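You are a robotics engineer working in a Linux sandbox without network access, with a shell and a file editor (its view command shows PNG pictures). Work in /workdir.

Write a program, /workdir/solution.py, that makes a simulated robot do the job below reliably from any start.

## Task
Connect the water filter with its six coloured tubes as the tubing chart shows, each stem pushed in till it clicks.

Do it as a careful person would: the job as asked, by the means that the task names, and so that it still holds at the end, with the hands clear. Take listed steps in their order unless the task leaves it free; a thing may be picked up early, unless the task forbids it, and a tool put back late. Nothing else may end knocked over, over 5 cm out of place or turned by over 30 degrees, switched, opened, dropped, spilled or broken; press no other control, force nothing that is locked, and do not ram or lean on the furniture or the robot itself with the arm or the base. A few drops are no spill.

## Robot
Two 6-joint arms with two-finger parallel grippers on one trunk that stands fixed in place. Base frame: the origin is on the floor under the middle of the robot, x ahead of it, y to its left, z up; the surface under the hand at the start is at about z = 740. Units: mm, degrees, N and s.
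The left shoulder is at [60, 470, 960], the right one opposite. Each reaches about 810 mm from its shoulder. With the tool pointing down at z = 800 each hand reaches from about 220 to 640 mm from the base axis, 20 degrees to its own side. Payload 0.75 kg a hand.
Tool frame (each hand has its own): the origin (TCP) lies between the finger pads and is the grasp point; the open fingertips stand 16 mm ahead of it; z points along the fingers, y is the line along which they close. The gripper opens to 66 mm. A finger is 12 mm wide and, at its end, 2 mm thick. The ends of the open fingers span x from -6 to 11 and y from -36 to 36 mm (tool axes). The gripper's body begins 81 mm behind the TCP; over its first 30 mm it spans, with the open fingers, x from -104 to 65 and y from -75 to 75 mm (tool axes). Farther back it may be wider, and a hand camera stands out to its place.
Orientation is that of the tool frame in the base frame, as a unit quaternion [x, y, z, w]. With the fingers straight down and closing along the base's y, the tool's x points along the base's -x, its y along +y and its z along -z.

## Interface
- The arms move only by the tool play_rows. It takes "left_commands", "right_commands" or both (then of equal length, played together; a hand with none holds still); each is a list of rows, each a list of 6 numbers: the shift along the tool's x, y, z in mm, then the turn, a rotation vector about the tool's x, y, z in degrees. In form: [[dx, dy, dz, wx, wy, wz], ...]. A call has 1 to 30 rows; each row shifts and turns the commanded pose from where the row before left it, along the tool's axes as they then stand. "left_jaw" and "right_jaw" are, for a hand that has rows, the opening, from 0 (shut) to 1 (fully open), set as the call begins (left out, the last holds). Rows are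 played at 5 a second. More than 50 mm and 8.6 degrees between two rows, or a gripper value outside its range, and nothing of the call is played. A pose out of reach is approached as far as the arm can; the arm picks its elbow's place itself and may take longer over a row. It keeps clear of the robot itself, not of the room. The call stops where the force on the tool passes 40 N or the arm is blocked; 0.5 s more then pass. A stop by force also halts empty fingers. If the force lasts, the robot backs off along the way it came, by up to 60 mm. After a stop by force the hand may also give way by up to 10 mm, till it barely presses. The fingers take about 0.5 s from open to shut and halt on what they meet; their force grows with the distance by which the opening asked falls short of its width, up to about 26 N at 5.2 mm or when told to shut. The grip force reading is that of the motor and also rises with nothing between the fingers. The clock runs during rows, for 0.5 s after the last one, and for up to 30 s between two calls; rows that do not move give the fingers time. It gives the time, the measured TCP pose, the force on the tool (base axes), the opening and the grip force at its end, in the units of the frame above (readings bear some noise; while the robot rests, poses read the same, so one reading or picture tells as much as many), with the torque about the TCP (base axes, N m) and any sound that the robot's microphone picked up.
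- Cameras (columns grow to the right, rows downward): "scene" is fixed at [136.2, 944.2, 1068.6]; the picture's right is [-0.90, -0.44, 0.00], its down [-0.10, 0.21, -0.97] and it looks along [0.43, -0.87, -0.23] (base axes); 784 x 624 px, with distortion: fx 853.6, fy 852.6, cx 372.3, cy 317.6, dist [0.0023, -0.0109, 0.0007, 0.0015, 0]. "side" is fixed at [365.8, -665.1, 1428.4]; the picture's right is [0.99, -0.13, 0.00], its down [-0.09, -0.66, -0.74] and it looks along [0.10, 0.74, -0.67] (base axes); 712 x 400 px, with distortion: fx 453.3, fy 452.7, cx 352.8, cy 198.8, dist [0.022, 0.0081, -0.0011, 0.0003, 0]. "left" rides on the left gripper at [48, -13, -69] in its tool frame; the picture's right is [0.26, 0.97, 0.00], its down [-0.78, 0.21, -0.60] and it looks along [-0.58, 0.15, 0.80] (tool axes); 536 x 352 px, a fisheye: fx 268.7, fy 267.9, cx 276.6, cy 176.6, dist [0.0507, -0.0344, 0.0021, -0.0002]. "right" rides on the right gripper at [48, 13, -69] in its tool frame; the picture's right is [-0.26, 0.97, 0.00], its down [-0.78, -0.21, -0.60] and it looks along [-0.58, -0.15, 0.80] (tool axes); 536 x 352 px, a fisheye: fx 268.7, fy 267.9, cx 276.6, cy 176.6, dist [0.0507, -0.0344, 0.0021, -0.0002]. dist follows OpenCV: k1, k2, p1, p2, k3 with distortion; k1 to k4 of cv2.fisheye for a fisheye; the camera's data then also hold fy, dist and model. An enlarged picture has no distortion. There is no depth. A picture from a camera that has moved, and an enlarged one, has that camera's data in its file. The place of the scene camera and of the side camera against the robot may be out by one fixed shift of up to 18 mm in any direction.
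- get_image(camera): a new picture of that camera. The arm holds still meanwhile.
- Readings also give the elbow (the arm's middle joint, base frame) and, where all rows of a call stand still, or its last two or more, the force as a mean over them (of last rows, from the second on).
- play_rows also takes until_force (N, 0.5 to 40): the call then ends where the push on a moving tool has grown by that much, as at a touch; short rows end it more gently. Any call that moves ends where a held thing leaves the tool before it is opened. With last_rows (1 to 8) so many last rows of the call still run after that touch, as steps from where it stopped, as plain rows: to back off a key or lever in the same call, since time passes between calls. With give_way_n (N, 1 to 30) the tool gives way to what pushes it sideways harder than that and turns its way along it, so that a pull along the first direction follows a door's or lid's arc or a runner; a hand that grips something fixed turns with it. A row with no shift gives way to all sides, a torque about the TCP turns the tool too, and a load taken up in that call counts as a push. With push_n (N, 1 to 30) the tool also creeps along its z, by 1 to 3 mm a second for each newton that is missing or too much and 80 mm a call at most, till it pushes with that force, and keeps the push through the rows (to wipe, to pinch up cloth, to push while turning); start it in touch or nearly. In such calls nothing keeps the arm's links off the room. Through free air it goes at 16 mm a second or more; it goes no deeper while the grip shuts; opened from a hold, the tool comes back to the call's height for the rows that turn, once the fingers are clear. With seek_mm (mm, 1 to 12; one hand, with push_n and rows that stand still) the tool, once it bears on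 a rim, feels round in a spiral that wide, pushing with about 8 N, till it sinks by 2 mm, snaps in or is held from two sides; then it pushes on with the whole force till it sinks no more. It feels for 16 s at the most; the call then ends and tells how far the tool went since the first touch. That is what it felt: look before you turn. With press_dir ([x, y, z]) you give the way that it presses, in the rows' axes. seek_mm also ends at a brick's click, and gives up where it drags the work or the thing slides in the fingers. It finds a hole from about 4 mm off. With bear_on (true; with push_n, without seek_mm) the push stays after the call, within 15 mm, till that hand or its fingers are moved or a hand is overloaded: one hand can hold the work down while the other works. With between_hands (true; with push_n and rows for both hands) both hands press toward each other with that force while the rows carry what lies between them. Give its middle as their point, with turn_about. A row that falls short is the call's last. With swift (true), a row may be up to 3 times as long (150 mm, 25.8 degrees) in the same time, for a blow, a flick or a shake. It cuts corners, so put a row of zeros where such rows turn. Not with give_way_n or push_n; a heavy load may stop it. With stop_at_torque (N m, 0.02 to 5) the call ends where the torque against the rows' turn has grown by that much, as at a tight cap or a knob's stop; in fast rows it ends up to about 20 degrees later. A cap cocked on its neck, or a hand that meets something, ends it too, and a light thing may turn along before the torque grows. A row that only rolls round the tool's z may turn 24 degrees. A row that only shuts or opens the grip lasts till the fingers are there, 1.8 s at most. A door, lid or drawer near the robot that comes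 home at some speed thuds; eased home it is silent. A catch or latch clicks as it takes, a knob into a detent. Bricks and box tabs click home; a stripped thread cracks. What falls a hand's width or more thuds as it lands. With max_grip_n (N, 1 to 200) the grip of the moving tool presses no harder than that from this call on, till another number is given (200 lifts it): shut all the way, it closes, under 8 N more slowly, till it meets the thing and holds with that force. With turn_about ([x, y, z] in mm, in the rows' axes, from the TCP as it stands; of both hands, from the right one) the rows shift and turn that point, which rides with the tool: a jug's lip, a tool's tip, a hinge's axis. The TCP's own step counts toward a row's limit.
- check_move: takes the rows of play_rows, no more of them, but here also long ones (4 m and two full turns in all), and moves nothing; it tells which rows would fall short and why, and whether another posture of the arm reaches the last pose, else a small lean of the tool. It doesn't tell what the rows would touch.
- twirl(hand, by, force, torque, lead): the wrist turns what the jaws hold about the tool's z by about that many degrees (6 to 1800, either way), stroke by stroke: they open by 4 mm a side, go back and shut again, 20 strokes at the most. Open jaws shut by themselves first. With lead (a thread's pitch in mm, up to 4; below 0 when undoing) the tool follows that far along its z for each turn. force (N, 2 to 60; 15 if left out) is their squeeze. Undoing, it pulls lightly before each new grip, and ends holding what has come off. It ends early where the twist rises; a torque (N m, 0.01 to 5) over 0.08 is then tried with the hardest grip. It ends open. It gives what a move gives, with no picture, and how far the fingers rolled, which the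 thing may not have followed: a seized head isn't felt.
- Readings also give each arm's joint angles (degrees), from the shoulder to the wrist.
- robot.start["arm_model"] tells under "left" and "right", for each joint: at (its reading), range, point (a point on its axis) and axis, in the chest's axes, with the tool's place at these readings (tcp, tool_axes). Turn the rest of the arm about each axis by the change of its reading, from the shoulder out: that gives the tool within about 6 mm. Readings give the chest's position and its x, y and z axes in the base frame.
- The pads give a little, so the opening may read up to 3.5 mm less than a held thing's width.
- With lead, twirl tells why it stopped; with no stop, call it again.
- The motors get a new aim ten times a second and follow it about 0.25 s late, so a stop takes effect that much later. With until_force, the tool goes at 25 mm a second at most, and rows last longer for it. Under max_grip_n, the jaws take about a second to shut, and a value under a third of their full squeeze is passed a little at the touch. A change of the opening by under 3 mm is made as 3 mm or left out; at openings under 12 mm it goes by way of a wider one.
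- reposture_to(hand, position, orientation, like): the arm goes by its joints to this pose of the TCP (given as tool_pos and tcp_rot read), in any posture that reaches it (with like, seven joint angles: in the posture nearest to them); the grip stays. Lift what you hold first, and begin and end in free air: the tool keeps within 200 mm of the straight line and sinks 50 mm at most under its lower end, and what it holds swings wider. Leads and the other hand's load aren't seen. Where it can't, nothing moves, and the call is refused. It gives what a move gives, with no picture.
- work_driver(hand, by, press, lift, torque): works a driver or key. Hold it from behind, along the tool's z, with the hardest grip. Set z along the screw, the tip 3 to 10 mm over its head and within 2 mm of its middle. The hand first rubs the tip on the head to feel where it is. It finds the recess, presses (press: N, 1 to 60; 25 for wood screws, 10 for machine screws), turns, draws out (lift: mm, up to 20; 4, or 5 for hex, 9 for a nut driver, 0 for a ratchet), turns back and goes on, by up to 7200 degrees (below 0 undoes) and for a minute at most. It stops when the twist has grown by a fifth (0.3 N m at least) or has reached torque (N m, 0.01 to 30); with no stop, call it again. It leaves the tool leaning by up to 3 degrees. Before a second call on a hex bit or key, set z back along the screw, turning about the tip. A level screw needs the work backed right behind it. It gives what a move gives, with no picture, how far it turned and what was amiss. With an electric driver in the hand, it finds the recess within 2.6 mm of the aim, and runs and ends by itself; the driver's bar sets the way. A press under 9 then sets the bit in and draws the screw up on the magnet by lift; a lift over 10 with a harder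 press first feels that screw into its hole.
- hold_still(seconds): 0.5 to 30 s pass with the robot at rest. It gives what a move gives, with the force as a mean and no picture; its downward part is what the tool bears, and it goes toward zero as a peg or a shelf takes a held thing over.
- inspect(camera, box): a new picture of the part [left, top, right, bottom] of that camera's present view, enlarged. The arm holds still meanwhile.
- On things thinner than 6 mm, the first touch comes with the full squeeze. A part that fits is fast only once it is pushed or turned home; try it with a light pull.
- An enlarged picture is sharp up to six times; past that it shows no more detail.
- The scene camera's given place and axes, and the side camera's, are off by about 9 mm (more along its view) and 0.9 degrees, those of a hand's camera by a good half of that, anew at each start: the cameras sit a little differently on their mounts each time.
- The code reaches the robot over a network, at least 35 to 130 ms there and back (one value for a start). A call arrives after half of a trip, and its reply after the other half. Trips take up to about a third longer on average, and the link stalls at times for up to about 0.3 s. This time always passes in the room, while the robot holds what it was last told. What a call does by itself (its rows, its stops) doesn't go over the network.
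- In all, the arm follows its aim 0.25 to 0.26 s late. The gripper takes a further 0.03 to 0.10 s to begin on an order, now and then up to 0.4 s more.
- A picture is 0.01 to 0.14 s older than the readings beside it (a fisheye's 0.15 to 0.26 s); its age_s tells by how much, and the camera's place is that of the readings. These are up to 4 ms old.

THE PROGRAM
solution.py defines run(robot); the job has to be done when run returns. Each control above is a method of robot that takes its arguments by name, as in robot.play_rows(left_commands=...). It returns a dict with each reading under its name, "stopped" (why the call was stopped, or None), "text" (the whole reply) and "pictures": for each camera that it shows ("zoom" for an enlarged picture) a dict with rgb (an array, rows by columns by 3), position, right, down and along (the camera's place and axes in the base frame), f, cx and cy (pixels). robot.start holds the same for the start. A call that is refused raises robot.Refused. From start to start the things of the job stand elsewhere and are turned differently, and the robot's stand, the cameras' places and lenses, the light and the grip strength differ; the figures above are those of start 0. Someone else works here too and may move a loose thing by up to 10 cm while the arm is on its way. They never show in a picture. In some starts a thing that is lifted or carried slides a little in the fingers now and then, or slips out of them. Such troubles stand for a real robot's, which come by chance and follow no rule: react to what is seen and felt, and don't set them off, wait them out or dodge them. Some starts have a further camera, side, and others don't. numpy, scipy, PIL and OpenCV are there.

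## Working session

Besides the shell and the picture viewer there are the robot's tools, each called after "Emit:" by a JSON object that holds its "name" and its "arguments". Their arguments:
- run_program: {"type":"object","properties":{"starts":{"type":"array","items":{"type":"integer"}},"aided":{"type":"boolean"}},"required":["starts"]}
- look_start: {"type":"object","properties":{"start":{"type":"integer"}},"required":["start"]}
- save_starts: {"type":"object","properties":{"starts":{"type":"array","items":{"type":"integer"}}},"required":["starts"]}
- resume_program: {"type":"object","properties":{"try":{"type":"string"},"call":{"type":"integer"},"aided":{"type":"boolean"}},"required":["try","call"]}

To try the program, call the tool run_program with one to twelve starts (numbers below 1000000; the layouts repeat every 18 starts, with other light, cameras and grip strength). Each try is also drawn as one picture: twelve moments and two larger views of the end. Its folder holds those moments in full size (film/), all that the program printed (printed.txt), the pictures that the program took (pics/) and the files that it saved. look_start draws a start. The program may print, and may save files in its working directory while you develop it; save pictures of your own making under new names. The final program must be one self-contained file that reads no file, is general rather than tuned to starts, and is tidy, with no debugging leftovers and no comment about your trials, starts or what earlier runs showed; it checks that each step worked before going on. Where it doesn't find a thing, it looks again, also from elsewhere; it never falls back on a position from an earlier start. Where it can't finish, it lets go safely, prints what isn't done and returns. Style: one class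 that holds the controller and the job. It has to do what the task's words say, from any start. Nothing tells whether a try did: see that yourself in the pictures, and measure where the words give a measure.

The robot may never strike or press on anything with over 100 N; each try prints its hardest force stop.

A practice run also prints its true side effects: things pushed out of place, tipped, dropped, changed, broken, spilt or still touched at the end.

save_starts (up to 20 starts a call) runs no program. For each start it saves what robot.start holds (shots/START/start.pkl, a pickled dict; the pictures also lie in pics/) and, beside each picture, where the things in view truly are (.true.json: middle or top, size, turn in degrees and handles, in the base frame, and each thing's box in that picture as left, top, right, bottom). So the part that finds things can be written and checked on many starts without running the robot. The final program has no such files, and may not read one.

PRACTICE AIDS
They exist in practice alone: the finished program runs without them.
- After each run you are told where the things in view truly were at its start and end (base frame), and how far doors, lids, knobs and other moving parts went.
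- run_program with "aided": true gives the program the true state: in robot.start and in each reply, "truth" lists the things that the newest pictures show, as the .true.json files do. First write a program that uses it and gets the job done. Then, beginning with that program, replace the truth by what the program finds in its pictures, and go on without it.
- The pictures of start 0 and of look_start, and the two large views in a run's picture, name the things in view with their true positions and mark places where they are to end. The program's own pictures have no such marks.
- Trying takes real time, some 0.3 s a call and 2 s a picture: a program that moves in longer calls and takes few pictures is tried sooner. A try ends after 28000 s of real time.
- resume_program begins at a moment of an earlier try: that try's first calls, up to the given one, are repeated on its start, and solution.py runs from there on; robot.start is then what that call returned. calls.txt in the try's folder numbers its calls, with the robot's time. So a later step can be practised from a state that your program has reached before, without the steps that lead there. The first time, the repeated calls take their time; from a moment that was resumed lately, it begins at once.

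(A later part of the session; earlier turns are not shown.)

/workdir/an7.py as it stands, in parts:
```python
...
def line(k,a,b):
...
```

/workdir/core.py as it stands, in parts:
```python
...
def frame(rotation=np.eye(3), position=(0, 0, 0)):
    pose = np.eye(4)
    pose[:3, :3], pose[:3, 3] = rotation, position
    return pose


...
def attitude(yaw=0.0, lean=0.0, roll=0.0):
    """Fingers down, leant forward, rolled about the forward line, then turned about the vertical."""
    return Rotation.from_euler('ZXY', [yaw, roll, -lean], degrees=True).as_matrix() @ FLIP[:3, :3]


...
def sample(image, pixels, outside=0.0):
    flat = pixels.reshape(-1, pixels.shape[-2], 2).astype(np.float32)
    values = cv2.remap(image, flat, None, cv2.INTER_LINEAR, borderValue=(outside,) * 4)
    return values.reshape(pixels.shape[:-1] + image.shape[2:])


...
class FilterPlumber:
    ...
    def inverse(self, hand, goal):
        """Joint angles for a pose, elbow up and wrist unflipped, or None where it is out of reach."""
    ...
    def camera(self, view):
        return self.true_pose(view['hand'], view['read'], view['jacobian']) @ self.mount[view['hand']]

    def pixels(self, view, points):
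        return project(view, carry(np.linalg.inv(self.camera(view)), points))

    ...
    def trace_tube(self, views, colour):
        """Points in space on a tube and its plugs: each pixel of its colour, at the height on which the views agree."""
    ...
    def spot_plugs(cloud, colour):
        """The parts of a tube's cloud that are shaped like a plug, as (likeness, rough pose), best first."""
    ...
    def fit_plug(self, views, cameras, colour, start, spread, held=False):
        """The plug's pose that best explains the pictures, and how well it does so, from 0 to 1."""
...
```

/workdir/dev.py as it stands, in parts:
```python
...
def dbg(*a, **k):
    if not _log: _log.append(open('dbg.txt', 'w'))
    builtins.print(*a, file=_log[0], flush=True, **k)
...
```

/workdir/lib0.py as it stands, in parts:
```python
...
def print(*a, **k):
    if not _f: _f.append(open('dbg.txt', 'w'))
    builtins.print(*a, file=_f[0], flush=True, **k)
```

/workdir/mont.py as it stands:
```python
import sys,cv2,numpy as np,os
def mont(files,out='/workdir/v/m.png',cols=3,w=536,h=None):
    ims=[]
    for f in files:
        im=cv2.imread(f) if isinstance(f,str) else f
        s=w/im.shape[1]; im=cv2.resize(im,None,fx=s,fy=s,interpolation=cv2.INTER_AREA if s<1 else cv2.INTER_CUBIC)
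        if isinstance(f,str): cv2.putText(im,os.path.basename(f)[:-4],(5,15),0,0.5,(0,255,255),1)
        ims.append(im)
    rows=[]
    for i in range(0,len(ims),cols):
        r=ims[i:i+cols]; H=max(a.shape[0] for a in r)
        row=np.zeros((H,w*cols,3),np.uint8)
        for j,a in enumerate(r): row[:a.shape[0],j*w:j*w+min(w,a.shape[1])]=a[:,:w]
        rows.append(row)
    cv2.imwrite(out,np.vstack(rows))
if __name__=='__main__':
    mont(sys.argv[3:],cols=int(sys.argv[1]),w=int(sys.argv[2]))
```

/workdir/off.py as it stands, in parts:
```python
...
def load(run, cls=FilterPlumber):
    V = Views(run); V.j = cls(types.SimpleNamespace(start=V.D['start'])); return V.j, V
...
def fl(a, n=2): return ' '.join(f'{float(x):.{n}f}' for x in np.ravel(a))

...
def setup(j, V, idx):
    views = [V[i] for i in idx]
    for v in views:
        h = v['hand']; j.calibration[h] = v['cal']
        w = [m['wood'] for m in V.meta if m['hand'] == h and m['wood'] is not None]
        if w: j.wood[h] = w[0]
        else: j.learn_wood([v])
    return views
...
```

View /workdir/v/a.png

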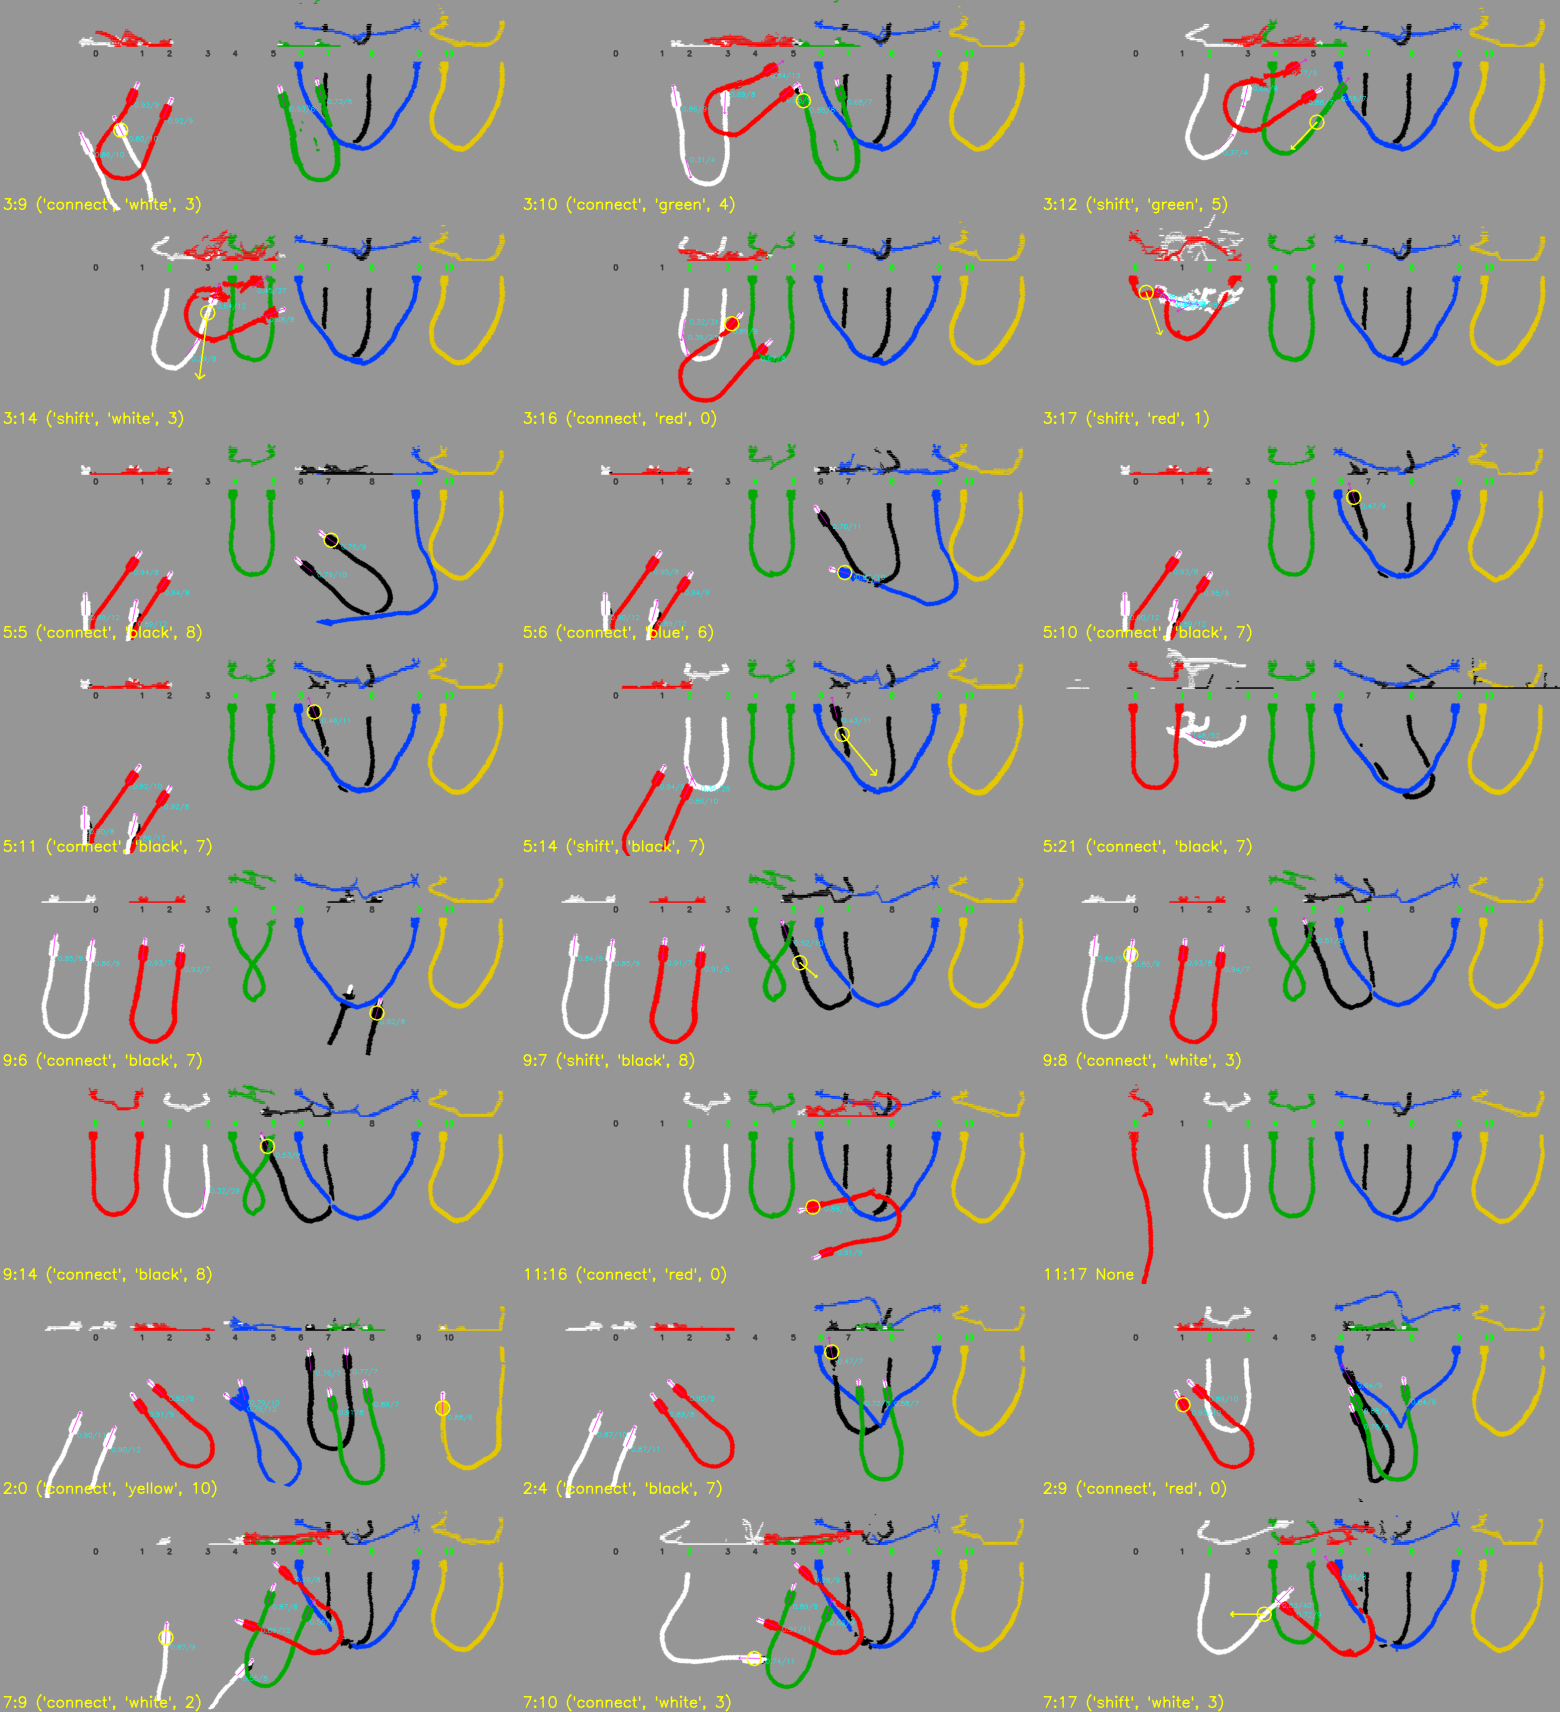

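View /workdir/v/m.png

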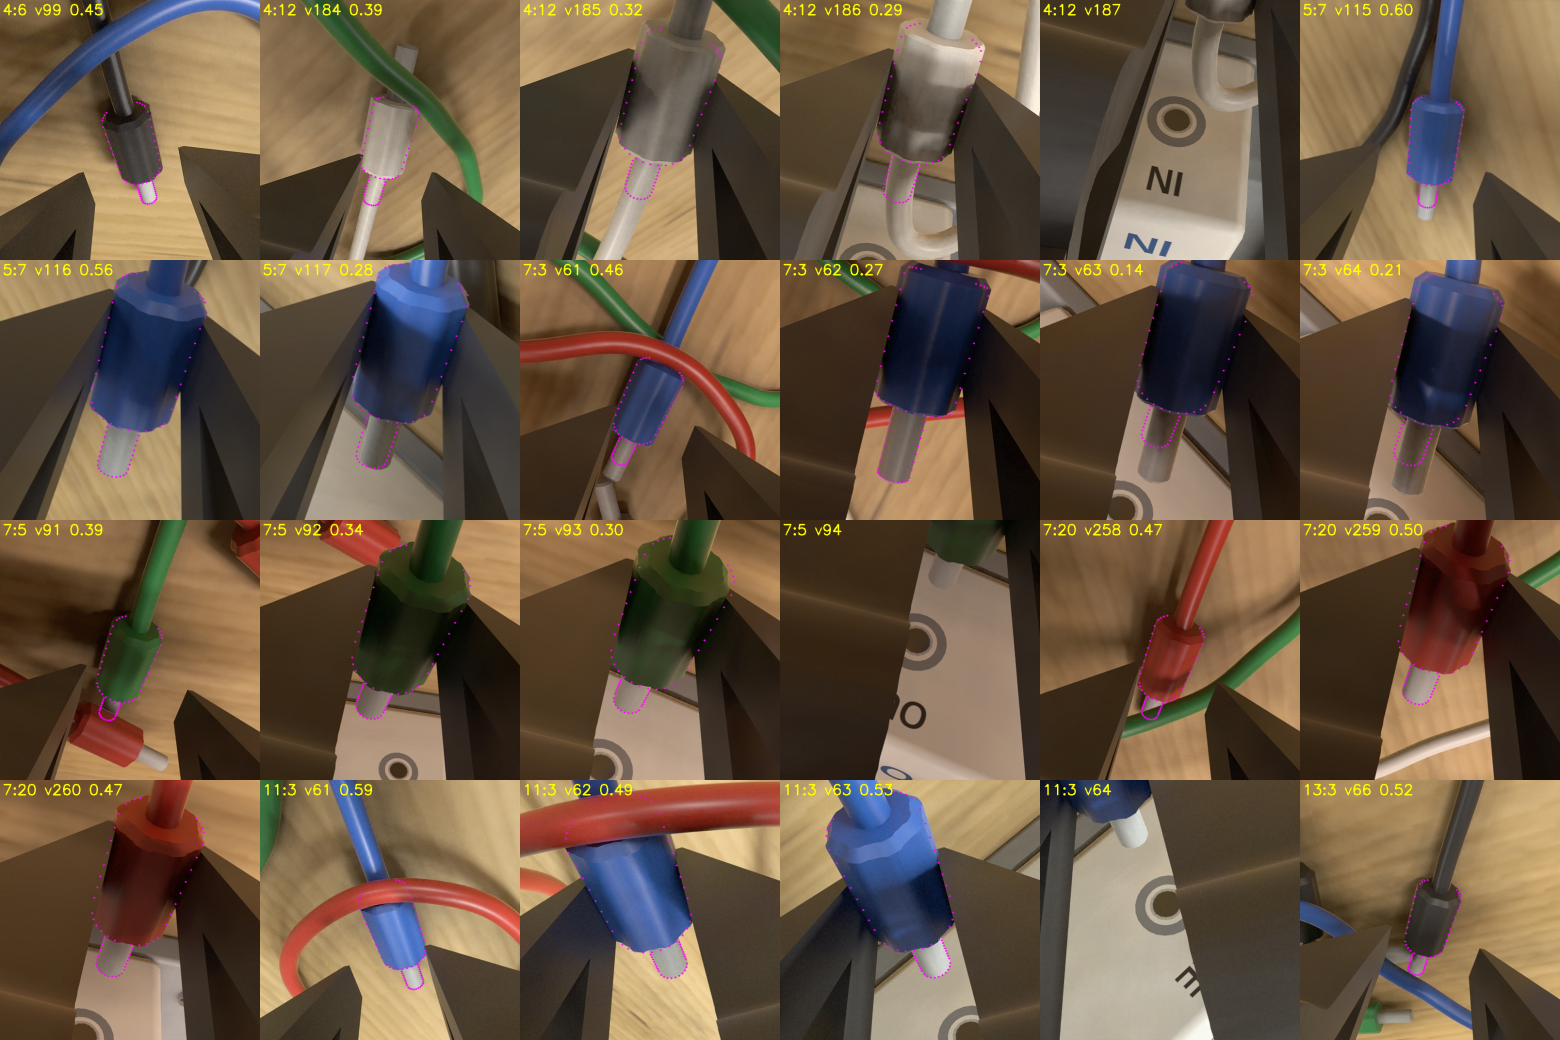

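```bash
cd /workdir; cat > st.sh <<'E'
#!/bin/bash
# st.sh run:step ... : log of steps
for a in "$@"; do r=${a%%:*}; k=${a##*:}; if [[ $r == *_* ]]; then d=runs/${r/_/_start}; else d=$(ls -d runs/*_start$r | tail -1); fi; echo "== $a"; awk -v k=$k '/^STEP/{on=($2==k); next} on' $d/dbg.txt | grep -v "gap 4\|push [1235] " | cut -c1-140; done
E
chmod +x st.sh; ./st.sh 4:6 13:3 5:11 9:14 8:5 2:8 6:14 6:15 6:16 7:7 5:18 11:13 11:18 3:9; cat > t24.py <<'E'
# entry statistics
import sys,re,glob,numpy as np
R=[]
for run in sys.argv[1:]:
    for s in open(run+'/dbg.txt').read().split('STEP ')[1:]:
        m=re.search(r'CONNECT (\w+) port (\d+) .* (left|right) (\S+) (\S+)',s)
        if not m: continue
        A=s.split('gap 4 ')[1:]
        for k,a in enumerate(A):
            g=lambda t:(lambda x:[float(v) for v in x.groups()] if x else [np.nan]*3)(re.search(t+r'tip (\S+) (\S+) (\S+) F',a))
            R.append((run[5:],s.split()[0],k,m[1],m[3],*g('^'),*g('gap -1 '),*g('gap -5 '),*g('gap -8 '),'push 1 ' in a))
ok=np.array([r[-1] for r in R]); k=np.array([r[2] for r in R]); X=np.array([r[5:-1] for r in R])
print('by attempt',[(i,int(ok[k==i].sum()),int((k==i).sum())) for i in range(8)])
for n,c in (('y@-1',4),('z@-1',5),('z@4',2)):
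    print(n,' '.join(f'{lo:.2f}:{ok[m].sum()}/{m.sum()}' for lo in np.arange(-1.5,2.5,.25) for m in [(X[:,c]>=lo)&(X[:,c]<lo+.25)] if m.sum()))
print('depth -5 ok',np.nanpercentile(X[ok,6],[0,10,50,90]),'fail',np.nanpercentile(X[~ok,6],[0,10,50,90,100]))
print('depth -8 ok',np.nanpercentile(X[ok,9],[0,10,50,90]),'fail',np.sort(X[~ok,9][~np.isnan(X[~ok,9])]))
for h in ('left','right'): m=np.array([r[4]==h for r in R])&(k==0); print(h,ok[m].sum(),m.sum())
for h in ('yellow','blue','black','green','white','red'): m=np.array([r[3]==h for r in R])&(k==0); print(h,ok[m].sum(),m.sum(),end='; ')
E
python3 t24.py runs/025_*
```

```text
== 4:6
CONNECT black port 7 cost 50 at -122 -511 8 30 -1 grip 2 right 18 0 -2 26
  v98 take black -120.7 -508.4 6.4 28.8 0.9 fit 0.59
  v99 take black -119.4 -507.3 4.4 28.8 0.5 fit 0.45
  grip 13.8 call 389
   STOP 391 stopped in row 5 (right hand): the held thing left the tool; the commanded pose is now the measured one
RESULT black 7 False call 396
== 13:3
CONNECT black port 7 cost 49 at -132 -415 8 -33 1 grip 1 left 18 0 -2 26
  v65 take black -131.1 -415.2 6.2 -31.9 -3.3 fit 0.53
  v66 take black -131.5 -415.0 6.7 -31.8 -3.2 fit 0.52
  grip 13.6 call 229
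   STOP 231 stopped in row 6 (left hand): the held thing left the tool; the commanded pose is now the measured one
RESULT black 7 False call 236
== 5:11
CONNECT black port 7 cost 67 at -26 -404 11 23 -1 grip 16 left 23 -20 -2 20
  v158 take black -22.2 -404.0 5.7 18.1 -1.4 fit 0.37
  v159 take black -22.5 -403.8 6.0 17.4 -2.7 fit 0.36
  grip 0.0 call 634
RESULT black 7 False call 639
== 9:14
CONNECT black port 8 cost 93 at -37 -319 9 25 -6 grip 51 left 23 -20 -2 20
  v178 take black -37.9 -318.2 7.2 24.1 -6.6 fit 0.43
  v179 take black -38.4 -318.4 6.6 24.5 -4.8 fit 0.46
   STOP 721 stopped in row 2 (left hand): the force on the tool passed its limit at 40 N (the readings are from after the stop); the command
RESULT black 8 False call 726
== 8:5
CONNECT black port 8 cost 51 at -166 -972 7 -183 -0 grip 11 right 23 20 3 20
   UNREACHABLE take right -108 -927 140
Traceback (most recent call last):
  File "solution.py", line 1111, in run
    try: d.work()
         ~~~~~~^^
  File "solution.py", line 1026, in work
    step[1](*step[2])
    ~~~~~~~^^^^^^^^^^
  File "solution.py", line 1090, in connect
    s.hole = PORTS[port]; r = super().connect(colour, plug, port, *a); dbg('RESULT', colour, port, port in s.seated, 'call', s.robot.n); ret
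                              ~~~~~~~~~~~~~~~^^^^^^^^^^^^^^^^^^^^^^^^
  File "solution.py", line 1012, in connect
    self.let_go(hand)
    ~~~~~~~~~~~^^^^^^
  File "solution.py", line 888, in let_go
    self.play(hand, self.aim[hand], max(24, self.reading[hand + '_gripper_width'] + 6), rest=3, max_grip_n=200)
    ~~~~~~~~~^^^^^^^^^^^^^^^^^^^^^^^^^^^^^^^^^^^^^^^^^^^^^^^^^^^^^^^^^^^^^^^^^^^^^^^^^^^^^^^^^^^^^^^^^^^^^^^^^^
  File "solution.py", line 1101, in play
    q0 = s.inverse(h, s.read_pose(h)); c0 = s.inverse(h, s.aim[h]); r = super().play(h, goal, *a, **k); who = sys._getframe(1).f_code.co_nam
                                                                        ~~~~~~~~~~~~^^^^^^^^^^^^^^^^^^
  File "solution.py", line 204, in play
    self.reading = self.robot.play_rows(**commands, **options)
                   ~~~~~~~~~~~~~~~~~~~~^^^^^^^^^^^^^^^^^^^^^^^
  File "solution.py", line 1049, in g
    r = f(**k); s.n += 1
Refused: 1.0909090909090908 is not a number from 0 to 1

== 2:8
SHIFT black port 7 cost 62 at -137 -416 3 14 0 grip 1 right 8 0 0 26 -> -242 -432 18
  grip 5.6 call 456
== 6:14
CONNECT green port 5 cost 50 at -49 -370 9 -29 -4 grip 18 left 23 -20 -2 20
  v178 take green -49.6 -370.2 9.5 -31.7 -8.2 fit 0.52
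  v179 take green -49.8 -369.8 9.6 -32.4 -8.5 fit 0.41
  grip 10.8 call 729
   STOP 730 stopped in row 3 (left hand): the held thing left the tool; the commanded pose is now the measured one
RESULT green 5 False call 734
== 6:15
CONNECT green port 5 cost 63 at -50 -374 9 -31 -1 grip 16 left 23 -20 -2 20
  v187 take green -49.6 -374.0 7.6 -31.4 -1.8 fit 0.52
  v188 take green -49.2 -374.7 6.4 -31.4 -1.7 fit 0.46
  grip 13.9 call 760
  v189 held green -4.7 0.7 -18.1 -0.3 -35.1 fit 0.20 tip -18.2 0.5 34.2 w 13.7
  v190 held green -3.9 -0.5 -17.9 -3.6 -31.8 fit 0.17 tip -19.8 -2.0 32.7 w 13.5
    hole 0.0 0.3 -0.5
  v191 held green -4.3 -0.5 -18.3 -3.1 -36.9 fit 0.30 tip -18.1 -1.7 35.1 w 13.5
RESULT green 5 False call 779
== 6:16
CONNECT green port 5 cost 74 at -25 -349 9 -11 -5 grip 12 left 23 -20 0 20
  v199 take green -25.2 -348.7 8.4 -11.0 -7.8 fit 0.45
  v200 take green -25.8 -348.4 9.0 -11.3 -10.5 fit 0.42
  grip 14.4 call 805
  v201 held green 0.4 0.2 -13.3 0.5 -14.1 fit 0.40 tip -27.6 0.5 20.2 w 14.4
  v202 held green 0.3 0.1 -13.6 1.0 -13.5 fit 0.48 tip -27.5 0.6 20.1 w 14.4
    hole 0.0 0.4 0.4
    hole 0.0 0.8 0.4
     gap -1 tip 0.6 -0.3 0.3 F -14 7 6
     gap -5 tip 3.9 -0.6 -0.7 F -14 8 4
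     gap -8 tip 5.8 -0.8 -1.1 F -16 10 6
      push 7 tip 12.6 -0.7 -1.0 grip 6.8 0.2 0.2 F -28 12 6 
      push 9 tip 13.1 -0.8 -1.3 grip 7.3 0.2 -0.0 F -28 11 7 
      push 12 tip 13.4 -1.0 -1.4 grip 7.6 -0.0 -0.0 F -35 12 7 
   STOP 828 stopped in row 3 (left hand): the force on the tool passed its limit at 40 N (the readings are from after the stop); the command
      push 17 tip 13.3 -1.0 -1.5 grip 7.5 -0.1 0.1 F -35 11 6 
   STOP 829 stopped in row 4 (left hand): the force on the tool passed its limit at 40 N (the readings are from after the stop); the command
      push 22 tip 13.5 -1.0 -1.7 grip 7.7 -0.3 0.0 F -38 9 5 
   STOP 830 stopped in row 4 (left hand): the force on the tool passed its limit at 40 N (the readings are from after the stop); the command
      push 27 tip 13.9 -1.3 -1.8 grip 8.1 -0.6 -0.1 F -38 8 3 
   STOP 831 stopped in row 4 (left hand): the force on the tool passed its limit at 42 N (the readings are from after the stop); the command
      push 32 tip 14.1 -1.1 -2.0 grip 8.3 -0.6 -0.1 F -45 8 3 
RESULT green 5 False call 836
== 7:7
CONNECT black port 7 cost 40 at -141 -348 11 71 -3 grip 3 left 18 -20 -2 26
  v118 take black -138.8 -348.6 8.9 71.0 -4.6 fit 0.54
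  v119 take black -138.7 -347.9 9.2 70.3 -6.4 fit 0.53
  grip 14.0 call 427
  v120 held black 4.4 -0.0 -13.5 -0.0 -20.3 fit 0.40 tip -30.7 -0.0 23.2 w 14.0
  v121 held black 3.7 0.3 -13.5 -0.4 -22.0 fit 0.31 tip -29.6 0.1 23.9 w 14.0
    hole 0.0 0.2 -0.2
    hole 0.0 0.3 -0.6
     gap -1 tip 0.9 -0.1 1.3 F -13 10 4
     gap -5 tip 2.5 -1.5 -0.6 F -15 9 4
     gap -8 tip 5.2 -1.4 -1.6 F -18 12 6
      push 7 tip 6.8 -2.1 -1.7 grip 1.6 -0.5 0.0 F -16 5 4 
      push 9 tip 7.2 -1.9 -1.8 grip 2.0 -0.3 -0.1 F -20 6 3 
      push 12 tip 7.5 -2.0 -1.9 grip 2.3 -0.4 -0.2 F -28 9 3 
RESULT black 7 False call 454
== 5:18
CONNECT red port 1 cost 75 at -92 -131 9 -49 0 grip 25 left 23 -20 -5 20
  v226 take red -90.5 -132.1 7.5 -50.9 -0.4 fit 0.66
  v227 take red -90.7 -131.9 7.8 -51.0 -0.4 fit 0.66
  grip 13.6 call 897
  v228 held red 6.8 0.2 -19.5 -1.2 -14.4 fit 0.28 tip -33.9 -0.3 26.4 w 13.6
  v229 held red 4.5 -0.0 -15.7 -1.0 -22.7 fit 0.48 tip -30.4 -0.5 26.5 w 13.6
    hole 0.0 -0.6 0.1
    hole 0.0 -0.1 0.2
     gap -1 tip 0.4 -0.9 -0.1 F -12 3 2
     gap -5 tip 2.5 -0.4 -0.2 F -13 1 7
     gap -8 tip 5.8 -0.1 -0.4 F -16 4 5
      push 7 tip 11.8 -0.4 -0.6 grip 6.0 -0.4 0.1 F -28 4 5 
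      push 9 tip 12.2 -0.5 -0.5 grip 6.4 -0.4 0.2 F -31 4 5 
      push 12 tip 12.8 -0.6 -0.7 grip 7.0 -0.5 0.0 F -30 3 5 
      push 17 tip 13.3 -0.8 -0.8 grip 7.5 -0.8 -0.1 F -38 3 4 
   STOP 921 stopped in row 3 (left hand): the force on the tool passed its limit at 40 N (the readings are from after the stop); the command
      push 22 tip 13.3 -0.6 -0.9 grip 7.5 -0.8 -0.2 F -39 2 3 
   STOP 922 stopped in row 4 (left hand): the force on the tool passed its limit at 40 N (the readings are from after the stop); the command
      push 27 tip 13.4 -0.9 -0.8 grip 7.6 -1.0 0.0 F -45 4 2 
   STOP 923 stopped in row 4 (left hand): the force on the tool passed its limit at 40 N (the readings are from after the stop); the command
      push 32 tip 13.8 -0.9 -0.5 grip 8.0 -1.0 0.2 F -47 3 2 
RESULT red 1 False call 928
== 11:13
CONNECT green port 5 cost 65 at -46 -372 7 -28 -4 grip 33 left 23 -20 -5 20
  v185 take green -46.2 -372.3 6.3 -29.9 -2.3 fit 0.53
  v186 take green -46.5 -372.0 6.9 -29.5 -1.8 fit 0.51
  grip 13.9 call 753
  v187 held green 0.8 -0.6 -18.9 -3.3 -35.5 fit 0.19 tip -23.6 -1.9 35.2 w 13.4
  v188 held green 0.8 0.1 -18.8 0.7 -37.1 fit 0.13 tip -23.1 0.4 35.6 w 13.4
RESULT green 5 False call 769
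== 11:18
CONNECT red port 1 cost 53 at -357 -19 7 -183 -3 grip 3 left 18 10 -2 20
   UNREACHABLE take left -312 3 151
Traceback (most recent call last):
  File "solution.py", line 1111, in run
    try: d.work()
         ~~~~~~^^
  File "solution.py", line 1026, in work
    step[1](*step[2])
    ~~~~~~~^^^^^^^^^^
  File "solution.py", line 1090, in connect
    s.hole = PORTS[port]; r = super().connect(colour, plug, port, *a); dbg('RESULT', colour, port, port in s.seated, 'call', s.robot.n); ret
                              ~~~~~~~~~~~~~~~^^^^^^^^^^^^^^^^^^^^^^^^
  File "solution.py", line 1012, in connect
    self.let_go(hand)
    ~~~~~~~~~~~^^^^^^
  File "solution.py", line 888, in let_go
    self.play(hand, self.aim[hand], max(24, self.reading[hand + '_gripper_width'] + 6), rest=3, max_grip_n=200)
    ~~~~~~~~~^^^^^^^^^^^^^^^^^^^^^^^^^^^^^^^^^^^^^^^^^^^^^^^^^^^^^^^^^^^^^^^^^^^^^^^^^^^^^^^^^^^^^^^^^^^^^^^^^^
  File "solution.py", line 1101, in play
    q0 = s.inverse(h, s.read_pose(h)); c0 = s.inverse(h, s.aim[h]); r = super().play(h, goal, *a, **k); who = sys._getframe(1).f_code.co_nam
                                                                        ~~~~~~~~~~~~^^^^^^^^^^^^^^^^^^
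  File "solution.py", line 204, in play
    self.reading = self.robot.play_rows(**commands, **options)
                   ~~~~~~~~~~~~~~~~~~~~^^^^^^^^^^^^^^^^^^^^^^^
  File "solution.py", line 1049, in g
    r = f(**k); s.n += 1
Refused: 1.0833333333333333 is not a number from 0 to 1

== 3:9
CONNECT white port 3 cost 57 at -136 -50 10 27 0 grip 1 left 18 0 -2 26
  v119 take white -135.9 -51.5 8.0 25.9 -1.3 fit 0.57
  v120 take white -135.5 -51.5 8.0 26.2 -1.1 fit 0.49
  grip 13.8 call 441
  v121 held white 2.8 -0.3 -9.9 2.3 -29.2 fit 0.32 tip -27.3 0.7 23.6 w 13.8
  v122 held white 2.6 -0.2 -13.9 1.3 -29.9 fit 0.21 tip -26.9 0.3 27.8 w 13.8
    hole 0.0 -0.2 -0.3
  v123 held white 4.7 -0.3 -12.4 3.0 -30.0 fit 0.31 tip -29.0 1.0 26.4 w 13.8
    hole 0.0 0.2 -0.3
  v124 held white 5.3 -0.3 -13.2 3.3 -29.9 fit 0.31 tip -29.6 1.1 27.1 w 13.8
    hole 0.0 -0.2 -0.5
    hole 0.0 -0.5 -0.1
     gap -1 tip 1.1 -0.1 0.8 F -12 9 3
     gap -5 tip 3.4 -0.3 -0.5 F -12 7 5
     gap -8 tip 3.6 -1.3 -1.6 F -20 12 5
  v126 held white 5.0 -0.3 -12.8 3.4 -29.6 fit 0.30 tip -29.3 1.1 26.6 w 13.8
    hole 0.0 -0.4 -0.5
     gap -1 tip 0.7 0.2 -0.1 F -12 9 2
     gap -5 tip 3.2 -0.3 -0.6 F -15 11 3
     gap -8 tip 3.3 -0.7 -2.2 F -21 12 5
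  v127 held white 5.9 -0.7 -13.0 4.4 -36.0 fit 0.24 tip -28.5 1.1 29.4 w 13.8
RESULT white 3 False call 486
by attempt [(0, 101, 128), (1, 17, 27), (2, 4, 8), (3, 0, 3), (4, 0, 2), (5, 0, 2), (6, 0, 1), (7, 0, 1)]
y@-1 -1.50:0/1 -1.25:2/3 -1.00:2/5 -0.75:6/8 -0.50:24/34 -0.25:16/28 0.00:30/41 0.25:17/19 0.50:14/17 0.75:5/7 1.00:3/5 1.50:1/1 1.75:1/1 2.00:0/1
z@-1 -1.25:0/2 -1.00:1/2 -0.75:1/5 -0.50:6/10 -0.25:13/19 0.00:28/36 0.25:15/23 0.50:33/38 0.75:13/18 1.00:9/12 1.25:2/3 1.50:1/4
z@4 -1.50:1/1 -1.25:0/1 -1.00:1/1 -0.75:4/6 -0.50:18/24 -0.25:8/13 0.00:22/33 0.25:18/24 0.50:27/36 0.75:10/15 1.00:7/11 1.25:2/3 1.50:2/2 1.75:1/1 2.00:1/1
depth -5 ok [2.2 3.2 4.  4.6] fail [0.2  1.18 2.65 3.61 3.7 ]
depth -8 ok [5.1 5.3 5.9 6.5] fail [2.6 2.6 2.8 2.8 2.9 2.9 2.9 3.  3.  3.1 3.1 3.2 3.2 3.2 3.2 3.3 3.3 3.5
 3.6 4.1 4.5 4.5 4.6 4.6 4.8 4.9 5.  5. ]
left 56 73
right 45 55
yellow 12 12; blue 18 26; black 18 23; green 16 22; white 20 25; red 17 20; 
```

```bash
cd /workdir; cat > t25.py <<'E'
from off import *
j,V=load('runs/025_start10'); h='left'; print(np.degrees(j.arm[h]['range']).T, j.arm[h]['point'][:3])
j.calibration[h][:]=0
for y in range(650,-251,-100):
    row=[]
    for x in (160,190,220,250,280,310,340):
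        s=''
        for yaw in (90,-90):
            a=j.inverse(h,frame(attitude(yaw,0,0),(x,y,752))); s+= '---- ' if a is None else f'{np.degrees(a[2]):3.0f}/{np.degrees(a[5]):4.0f} '
        row.append(s)
    print(y,'|'.join(row))
# table extent
ims=[]
for run in ('2','9','12','10'):
    j,V=load('runs/025_start'+run); s=V.D['steps'][0]; views=setup(j,V,s['views'])
    X,Y=np.meshgrid(np.arange(-400,100,2.),np.arange(350,-1000,-2.),indexing='ij'); G=np.stack([X,Y,0*X],-1)[::-1]; out=np.zeros(G.shape[:2]+(3,)); W=np.zeros(G.shape[:2])+1e-6
    for v in views:
        p=j.pixels(v,G); w=sample(v['open'],p)*np.exp(-((G[...,1]-j.camera(v)[1,3])/60)**2/2).clip(1e-4); out+=w[...,None]*sample(v['rgb'].astype(np.float32),p); W+=w
    im=(out/W[...,None])[...,::-1].astype(np.uint8).copy()
    for y in (200,100,0,-800,-900): cv2.line(im,((350-y)//2,0),((350-y)//2,250),(255,255,0),1)
    for x in (-200,-300): cv2.line(im,(0,(100-x)//2),(700,(100-x)//2),(255,255,0),1)
    ims.append(im)
mont(ims,cols=2,w=675)
E
python3 t25.py
```

```text
[[-175. -104.    2. -175. -105. -175.]
 [ 175.   70.  178.  175.  126.  175.]] [[  59.9  470.   911.7]
 [  59.9  470.   959.8]
 [ 172.   407.7 1237.5]]
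650 151/  29 151/-151 |148/  36 148/-144 |144/  41 144/-138 |140/  46 140/-133 |135/  51 135/-129 |130/  54 130/-126 |125/  57 125/-123 
550 167/  51 167/-128 |162/  58 162/-121 |157/  63 157/-116 |151/  67 151/-113 |146/  70 146/-110 |140/  72 140/-108 |134/  74 134/-106 
450 ---- ---- |166/  98 166/ -81 |160/  97 160/ -83 |154/  96 154/ -84 |148/  95 148/ -85 |142/  94 142/ -85 |136/  94 136/ -86 
350 161/ 140 161/ -40 |157/ 132 157/ -47 |153/ 127 153/ -53 |148/ 122 148/ -58 |142/ 118 142/ -61 |137/ 115 137/ -64 |131/ 113 131/ -67 
250 144/ 155 144/ -24 |141/ 149 141/ -31 |138/ 144 138/ -36 |134/ 139 134/ -41 |129/ 135 129/ -45 |125/ 131 124/ -49 |119/ 128 119/ -52 
150 124/ 163 124/ -17 |122/ 158 122/ -22 |119/ 153 119/ -27 |115/ 149 115/ -31 |111/ 145 111/ -35 |107/ 142 107/ -38 |102/ 139 102/ -41 
50 100/ 167 100/ -13 | 98/ 163  98/ -17 | 95/ 159  95/ -21 | 92/ 156  92/ -24 | 88/ 152  88/ -28 | 84/ 149  84/ -31 | 78/ 146  78/ -34 
-50  69/ 169  69/ -11 | 67/ 166  67/ -14 | 63/ 163  63/ -17 | 59/ 160  59/ -20 | 54/ 157  54/ -23 | 47/ 154  47/ -26 | 37/ 152  37/ -28 
-150 ---- ---- |---- ---- |---- ---- |---- ---- |---- ---- |---- ---- |---- ---- 
-250 ---- ---- |---- ---- |---- ---- |---- ---- |---- ---- |---- ---- |---- ---- 
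```

View /workdir/v/m.png

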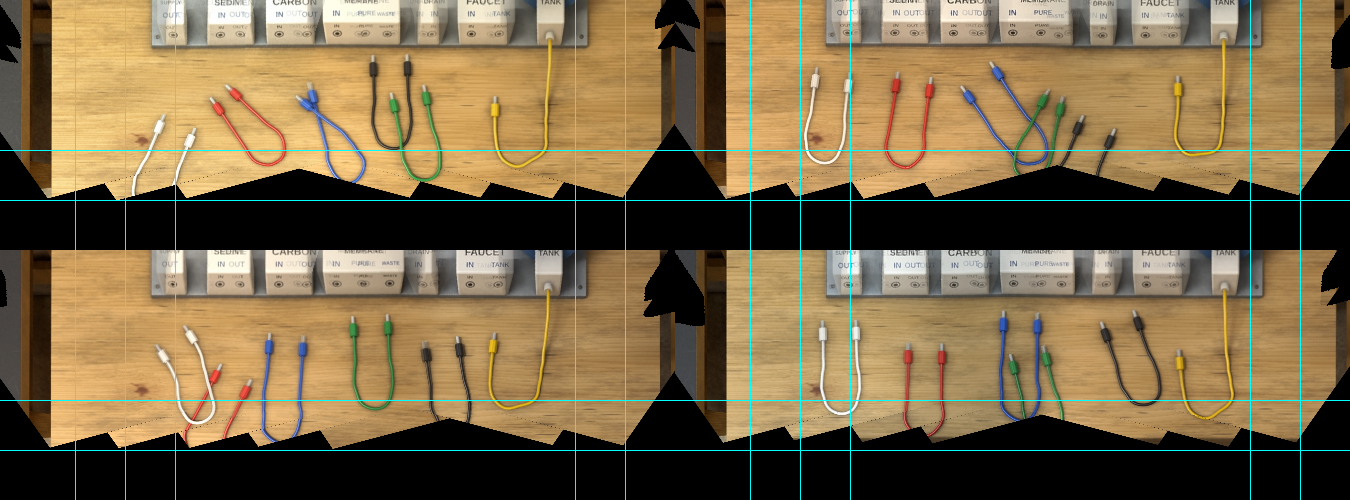

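View /workdir/start0/pics/000_side.png

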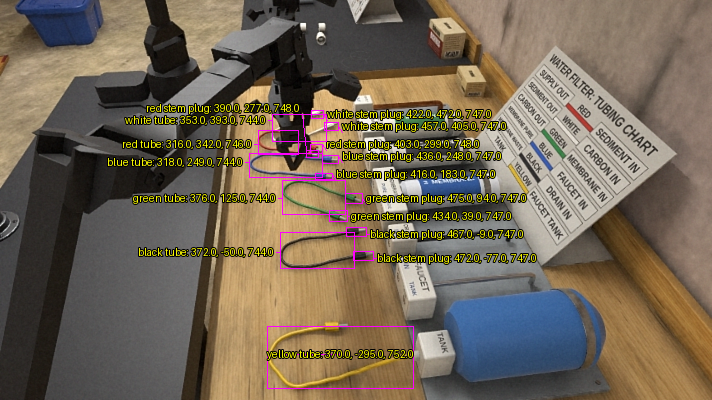

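```bash
cd /workdir; cat > t26.py <<'E'
from off import *
for run,k in (('025_start7',10),('025_start4',12),('024_start0',17)):
    j,V=load('runs/'+run); s=V.D['steps'][k]; views=setup(j,V,s['views']); j.seated=set(s['seated']); j.tubes={'white':j.trace_tube(views,'white')}
    print(run,k)
    for l,r in j.spot_plugs(j.tubes['white'],'white'):
        for flip in (0,1):
            r=r+[0,0,0,np.pi*flip,0]
            sh=sorted(views,key=lambda v:abs(j.camera(v)[1,3]-r[1]))[:3]
            p,f=j.fit_plug(sh,[j.camera(v) for v in sh],'white',r,np.array([2.5,2,3,.15,.06])); print('  ',flip,f'{l:.2f}',fl(r[:3],0),f'{np.degrees(r[3]):.0f}','->',fl(p[:3],0),f'{np.degrees(p[3]):.0f} fit {f:.2f}')
def both(upper,lower):
    t=cKDTree(lower[:,:2]); a=np.radians(np.arange(0,180,22.5)); d=np.c_[np.cos(a),np.sin(a)]; P=np.unique((upper[:,:2]/1.5).round(),axis=0)*1.5; P=P[t.query(P)[0]<8]
    hit=np.zeros(len(P),bool)
    for r in (6,9):
        hit|=((t.query(P[:,None]+r*d)[0]<1.5)&(t.query(P[:,None]-r*d)[0]<1.5)).any(1)
    return P[hit]
for r in range(2,14):
    D=pickle.load(open(f'runs/025_start{r}/D.pkl','rb')); T={c:p.astype(float) for c,p in D['steps'][0]['tubes'].items()}; cs=list(T); out=[]
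    for a in range(6):
        for b in range(a):
            n,m=len(both(T[cs[a]],T[cs[b]])),len(both(T[cs[b]],T[cs[a]]))
            if n+m: out.append(f'{cs[a]}/{cs[b]} {n}:{m}')
    print(r,out)
E
python3 t26.py
```

```text
025_start7 10
   0 1.30 -190 -259 12 -90 -> -191 -257 11 -92 fit 0.46
   1 1.30 -190 -259 12 90 -> -191 -258 11 89 fit 0.68
   0 1.10 -190 -259 12 80 -> -191 -258 10 89 fit 0.68
   1 1.10 -190 -259 12 260 -> -191 -257 11 268 fit 0.46
   0 0.95 -191 -249 8 -100 -> -190 -252 10 -96 fit 0.37
   1 0.95 -191 -249 8 80 -> -191 -258 10 88 fit 0.59
   0 0.88 -190 -266 24 -70 -> -191 -257 12 -91 fit 0.30
   1 0.88 -190 -266 24 110 -> -191 -258 13 88 fit 0.52
   0 0.85 -191 -251 24 90 -> -193 -256 22 88 fit 0.56
   1 0.85 -191 -251 24 270 -> -193 -255 26 268 fit 0.37
   0 0.83 -193 -267 8 -90 -> -191 -258 10 -92 fit 0.37
   1 0.83 -193 -267 8 90 -> -191 -258 10 89 fit 0.60
025_start4 12
   0 1.30 -97 -306 9 -50 -> -97 -307 6 -51 fit 0.51
   1 1.30 -97 -306 9 130 -> -97 -308 6 126 fit 0.66
   0 1.00 -95 -309 8 120 -> -96 -308 6 126 fit 0.66
   1 1.00 -95 -309 8 300 -> -97 -308 6 308 fit 0.51
   0 0.85 -88 -317 15 -40 -> -97 -308 6 -51 fit 0.32
   1 0.85 -88 -317 15 140 -> -96 -308 6 126 fit 0.48
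   0 0.80 -141 -139 27 -170 -> -140 -142 28 -167 fit 0.36
   1 0.80 -141 -139 27 10 -> -144 -142 28 18 fit 0.40
   0 0.80 -51 -133 39 10 -> -55 -132 40 -5 fit 0.29
   1 0.80 -51 -133 39 190 -> -55 -132 38 188 fit 0.38
   0 0.77 -105 -299 8 150 -> -100 -303 6 127 fit 0.50
   1 0.77 -105 -299 8 330 -> -107 -298 7 320 fit 0.42
024_start0 17
   0 1.30 -43 -246 15 -30 -> -43 -245 14 -26 fit 0.54
   1 1.30 -43 -246 15 150 -> -42 -246 12 153 fit 0.61
   0 1.20 -43 -246 15 160 -> -42 -246 12 153 fit 0.61
   1 1.20 -43 -246 15 340 -> -43 -245 13 334 fit 0.54
   0 1.07 -22 -1078 8 -30 -> -21 -1077 7 -41 fit 0.11
   1 1.07 -22 -1078 8 150 -> -21 -1077 7 151 fit 0.11
   0 0.95 -19 -1044 8 100 -> -19 -1042 5 98 fit 0.04
   1 0.95 -19 -1044 8 280 -> -19 -1044 7 277 fit 0.03
   0 0.95 -48 -1039 8 -160 -> -49 -1038 5 -158 fit 0.07
   1 0.95 -48 -1039 8 20 -> -47 -1037 5 20 fit 0.08
   0 0.85 -47 -1058 8 150 -> -47 -1058 9 152 fit 0.09
   1 0.85 -47 -1058 8 330 -> -47 -1058 9 319 fit 0.10
2 ['green/black 28:1', 'white/black 12:0', 'red/white 0:1']
3 ['white/black 24:6', 'white/green 2:0', 'red/white 48:12']
4 ['black/yellow 3:4', 'green/blue 18:8', 'white/black 13:7', 'white/green 1:0', 'red/white 1:5']
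5 ['green/blue 22:49', 'white/yellow 1:0', 'white/black 28:11', 'white/green 2:0', 'red/black 2:0', 'red/white 0:1']
6 ['green/blue 22:16', 'white/black 19:7', 'white/green 2:0', 'red/white 0:9']
7 ['white/yellow 1:0', 'white/black 14:1', 'red/blue 23:7', 'red/white 0:1']
8 ['black/yellow 6:0', 'green/blue 6:48', 'white/black 24:5', 'white/green 1:0', 'red/white 0:1']
9 ['green/blue 43:2', 'white/black 26:3', 'white/green 9:0']
10 ['green/blue 1:0', 'white/black 5:1', 'white/green 1:0', 'red/white 0:3']
11 ['white/black 10:1', 'white/green 1:0', 'red/blue 32:14', 'red/white 0:1']
12 ['white/yellow 1:0', 'white/black 30:9', 'white/green 2:0', 'red/black 2:0', 'red/white 13:52']
13 ['green/blue 16:3', 'green/black 31:44', 'white/yellow 1:0', 'white/black 24:2', 'white/green 1:0', 'red/white 0:1']
```

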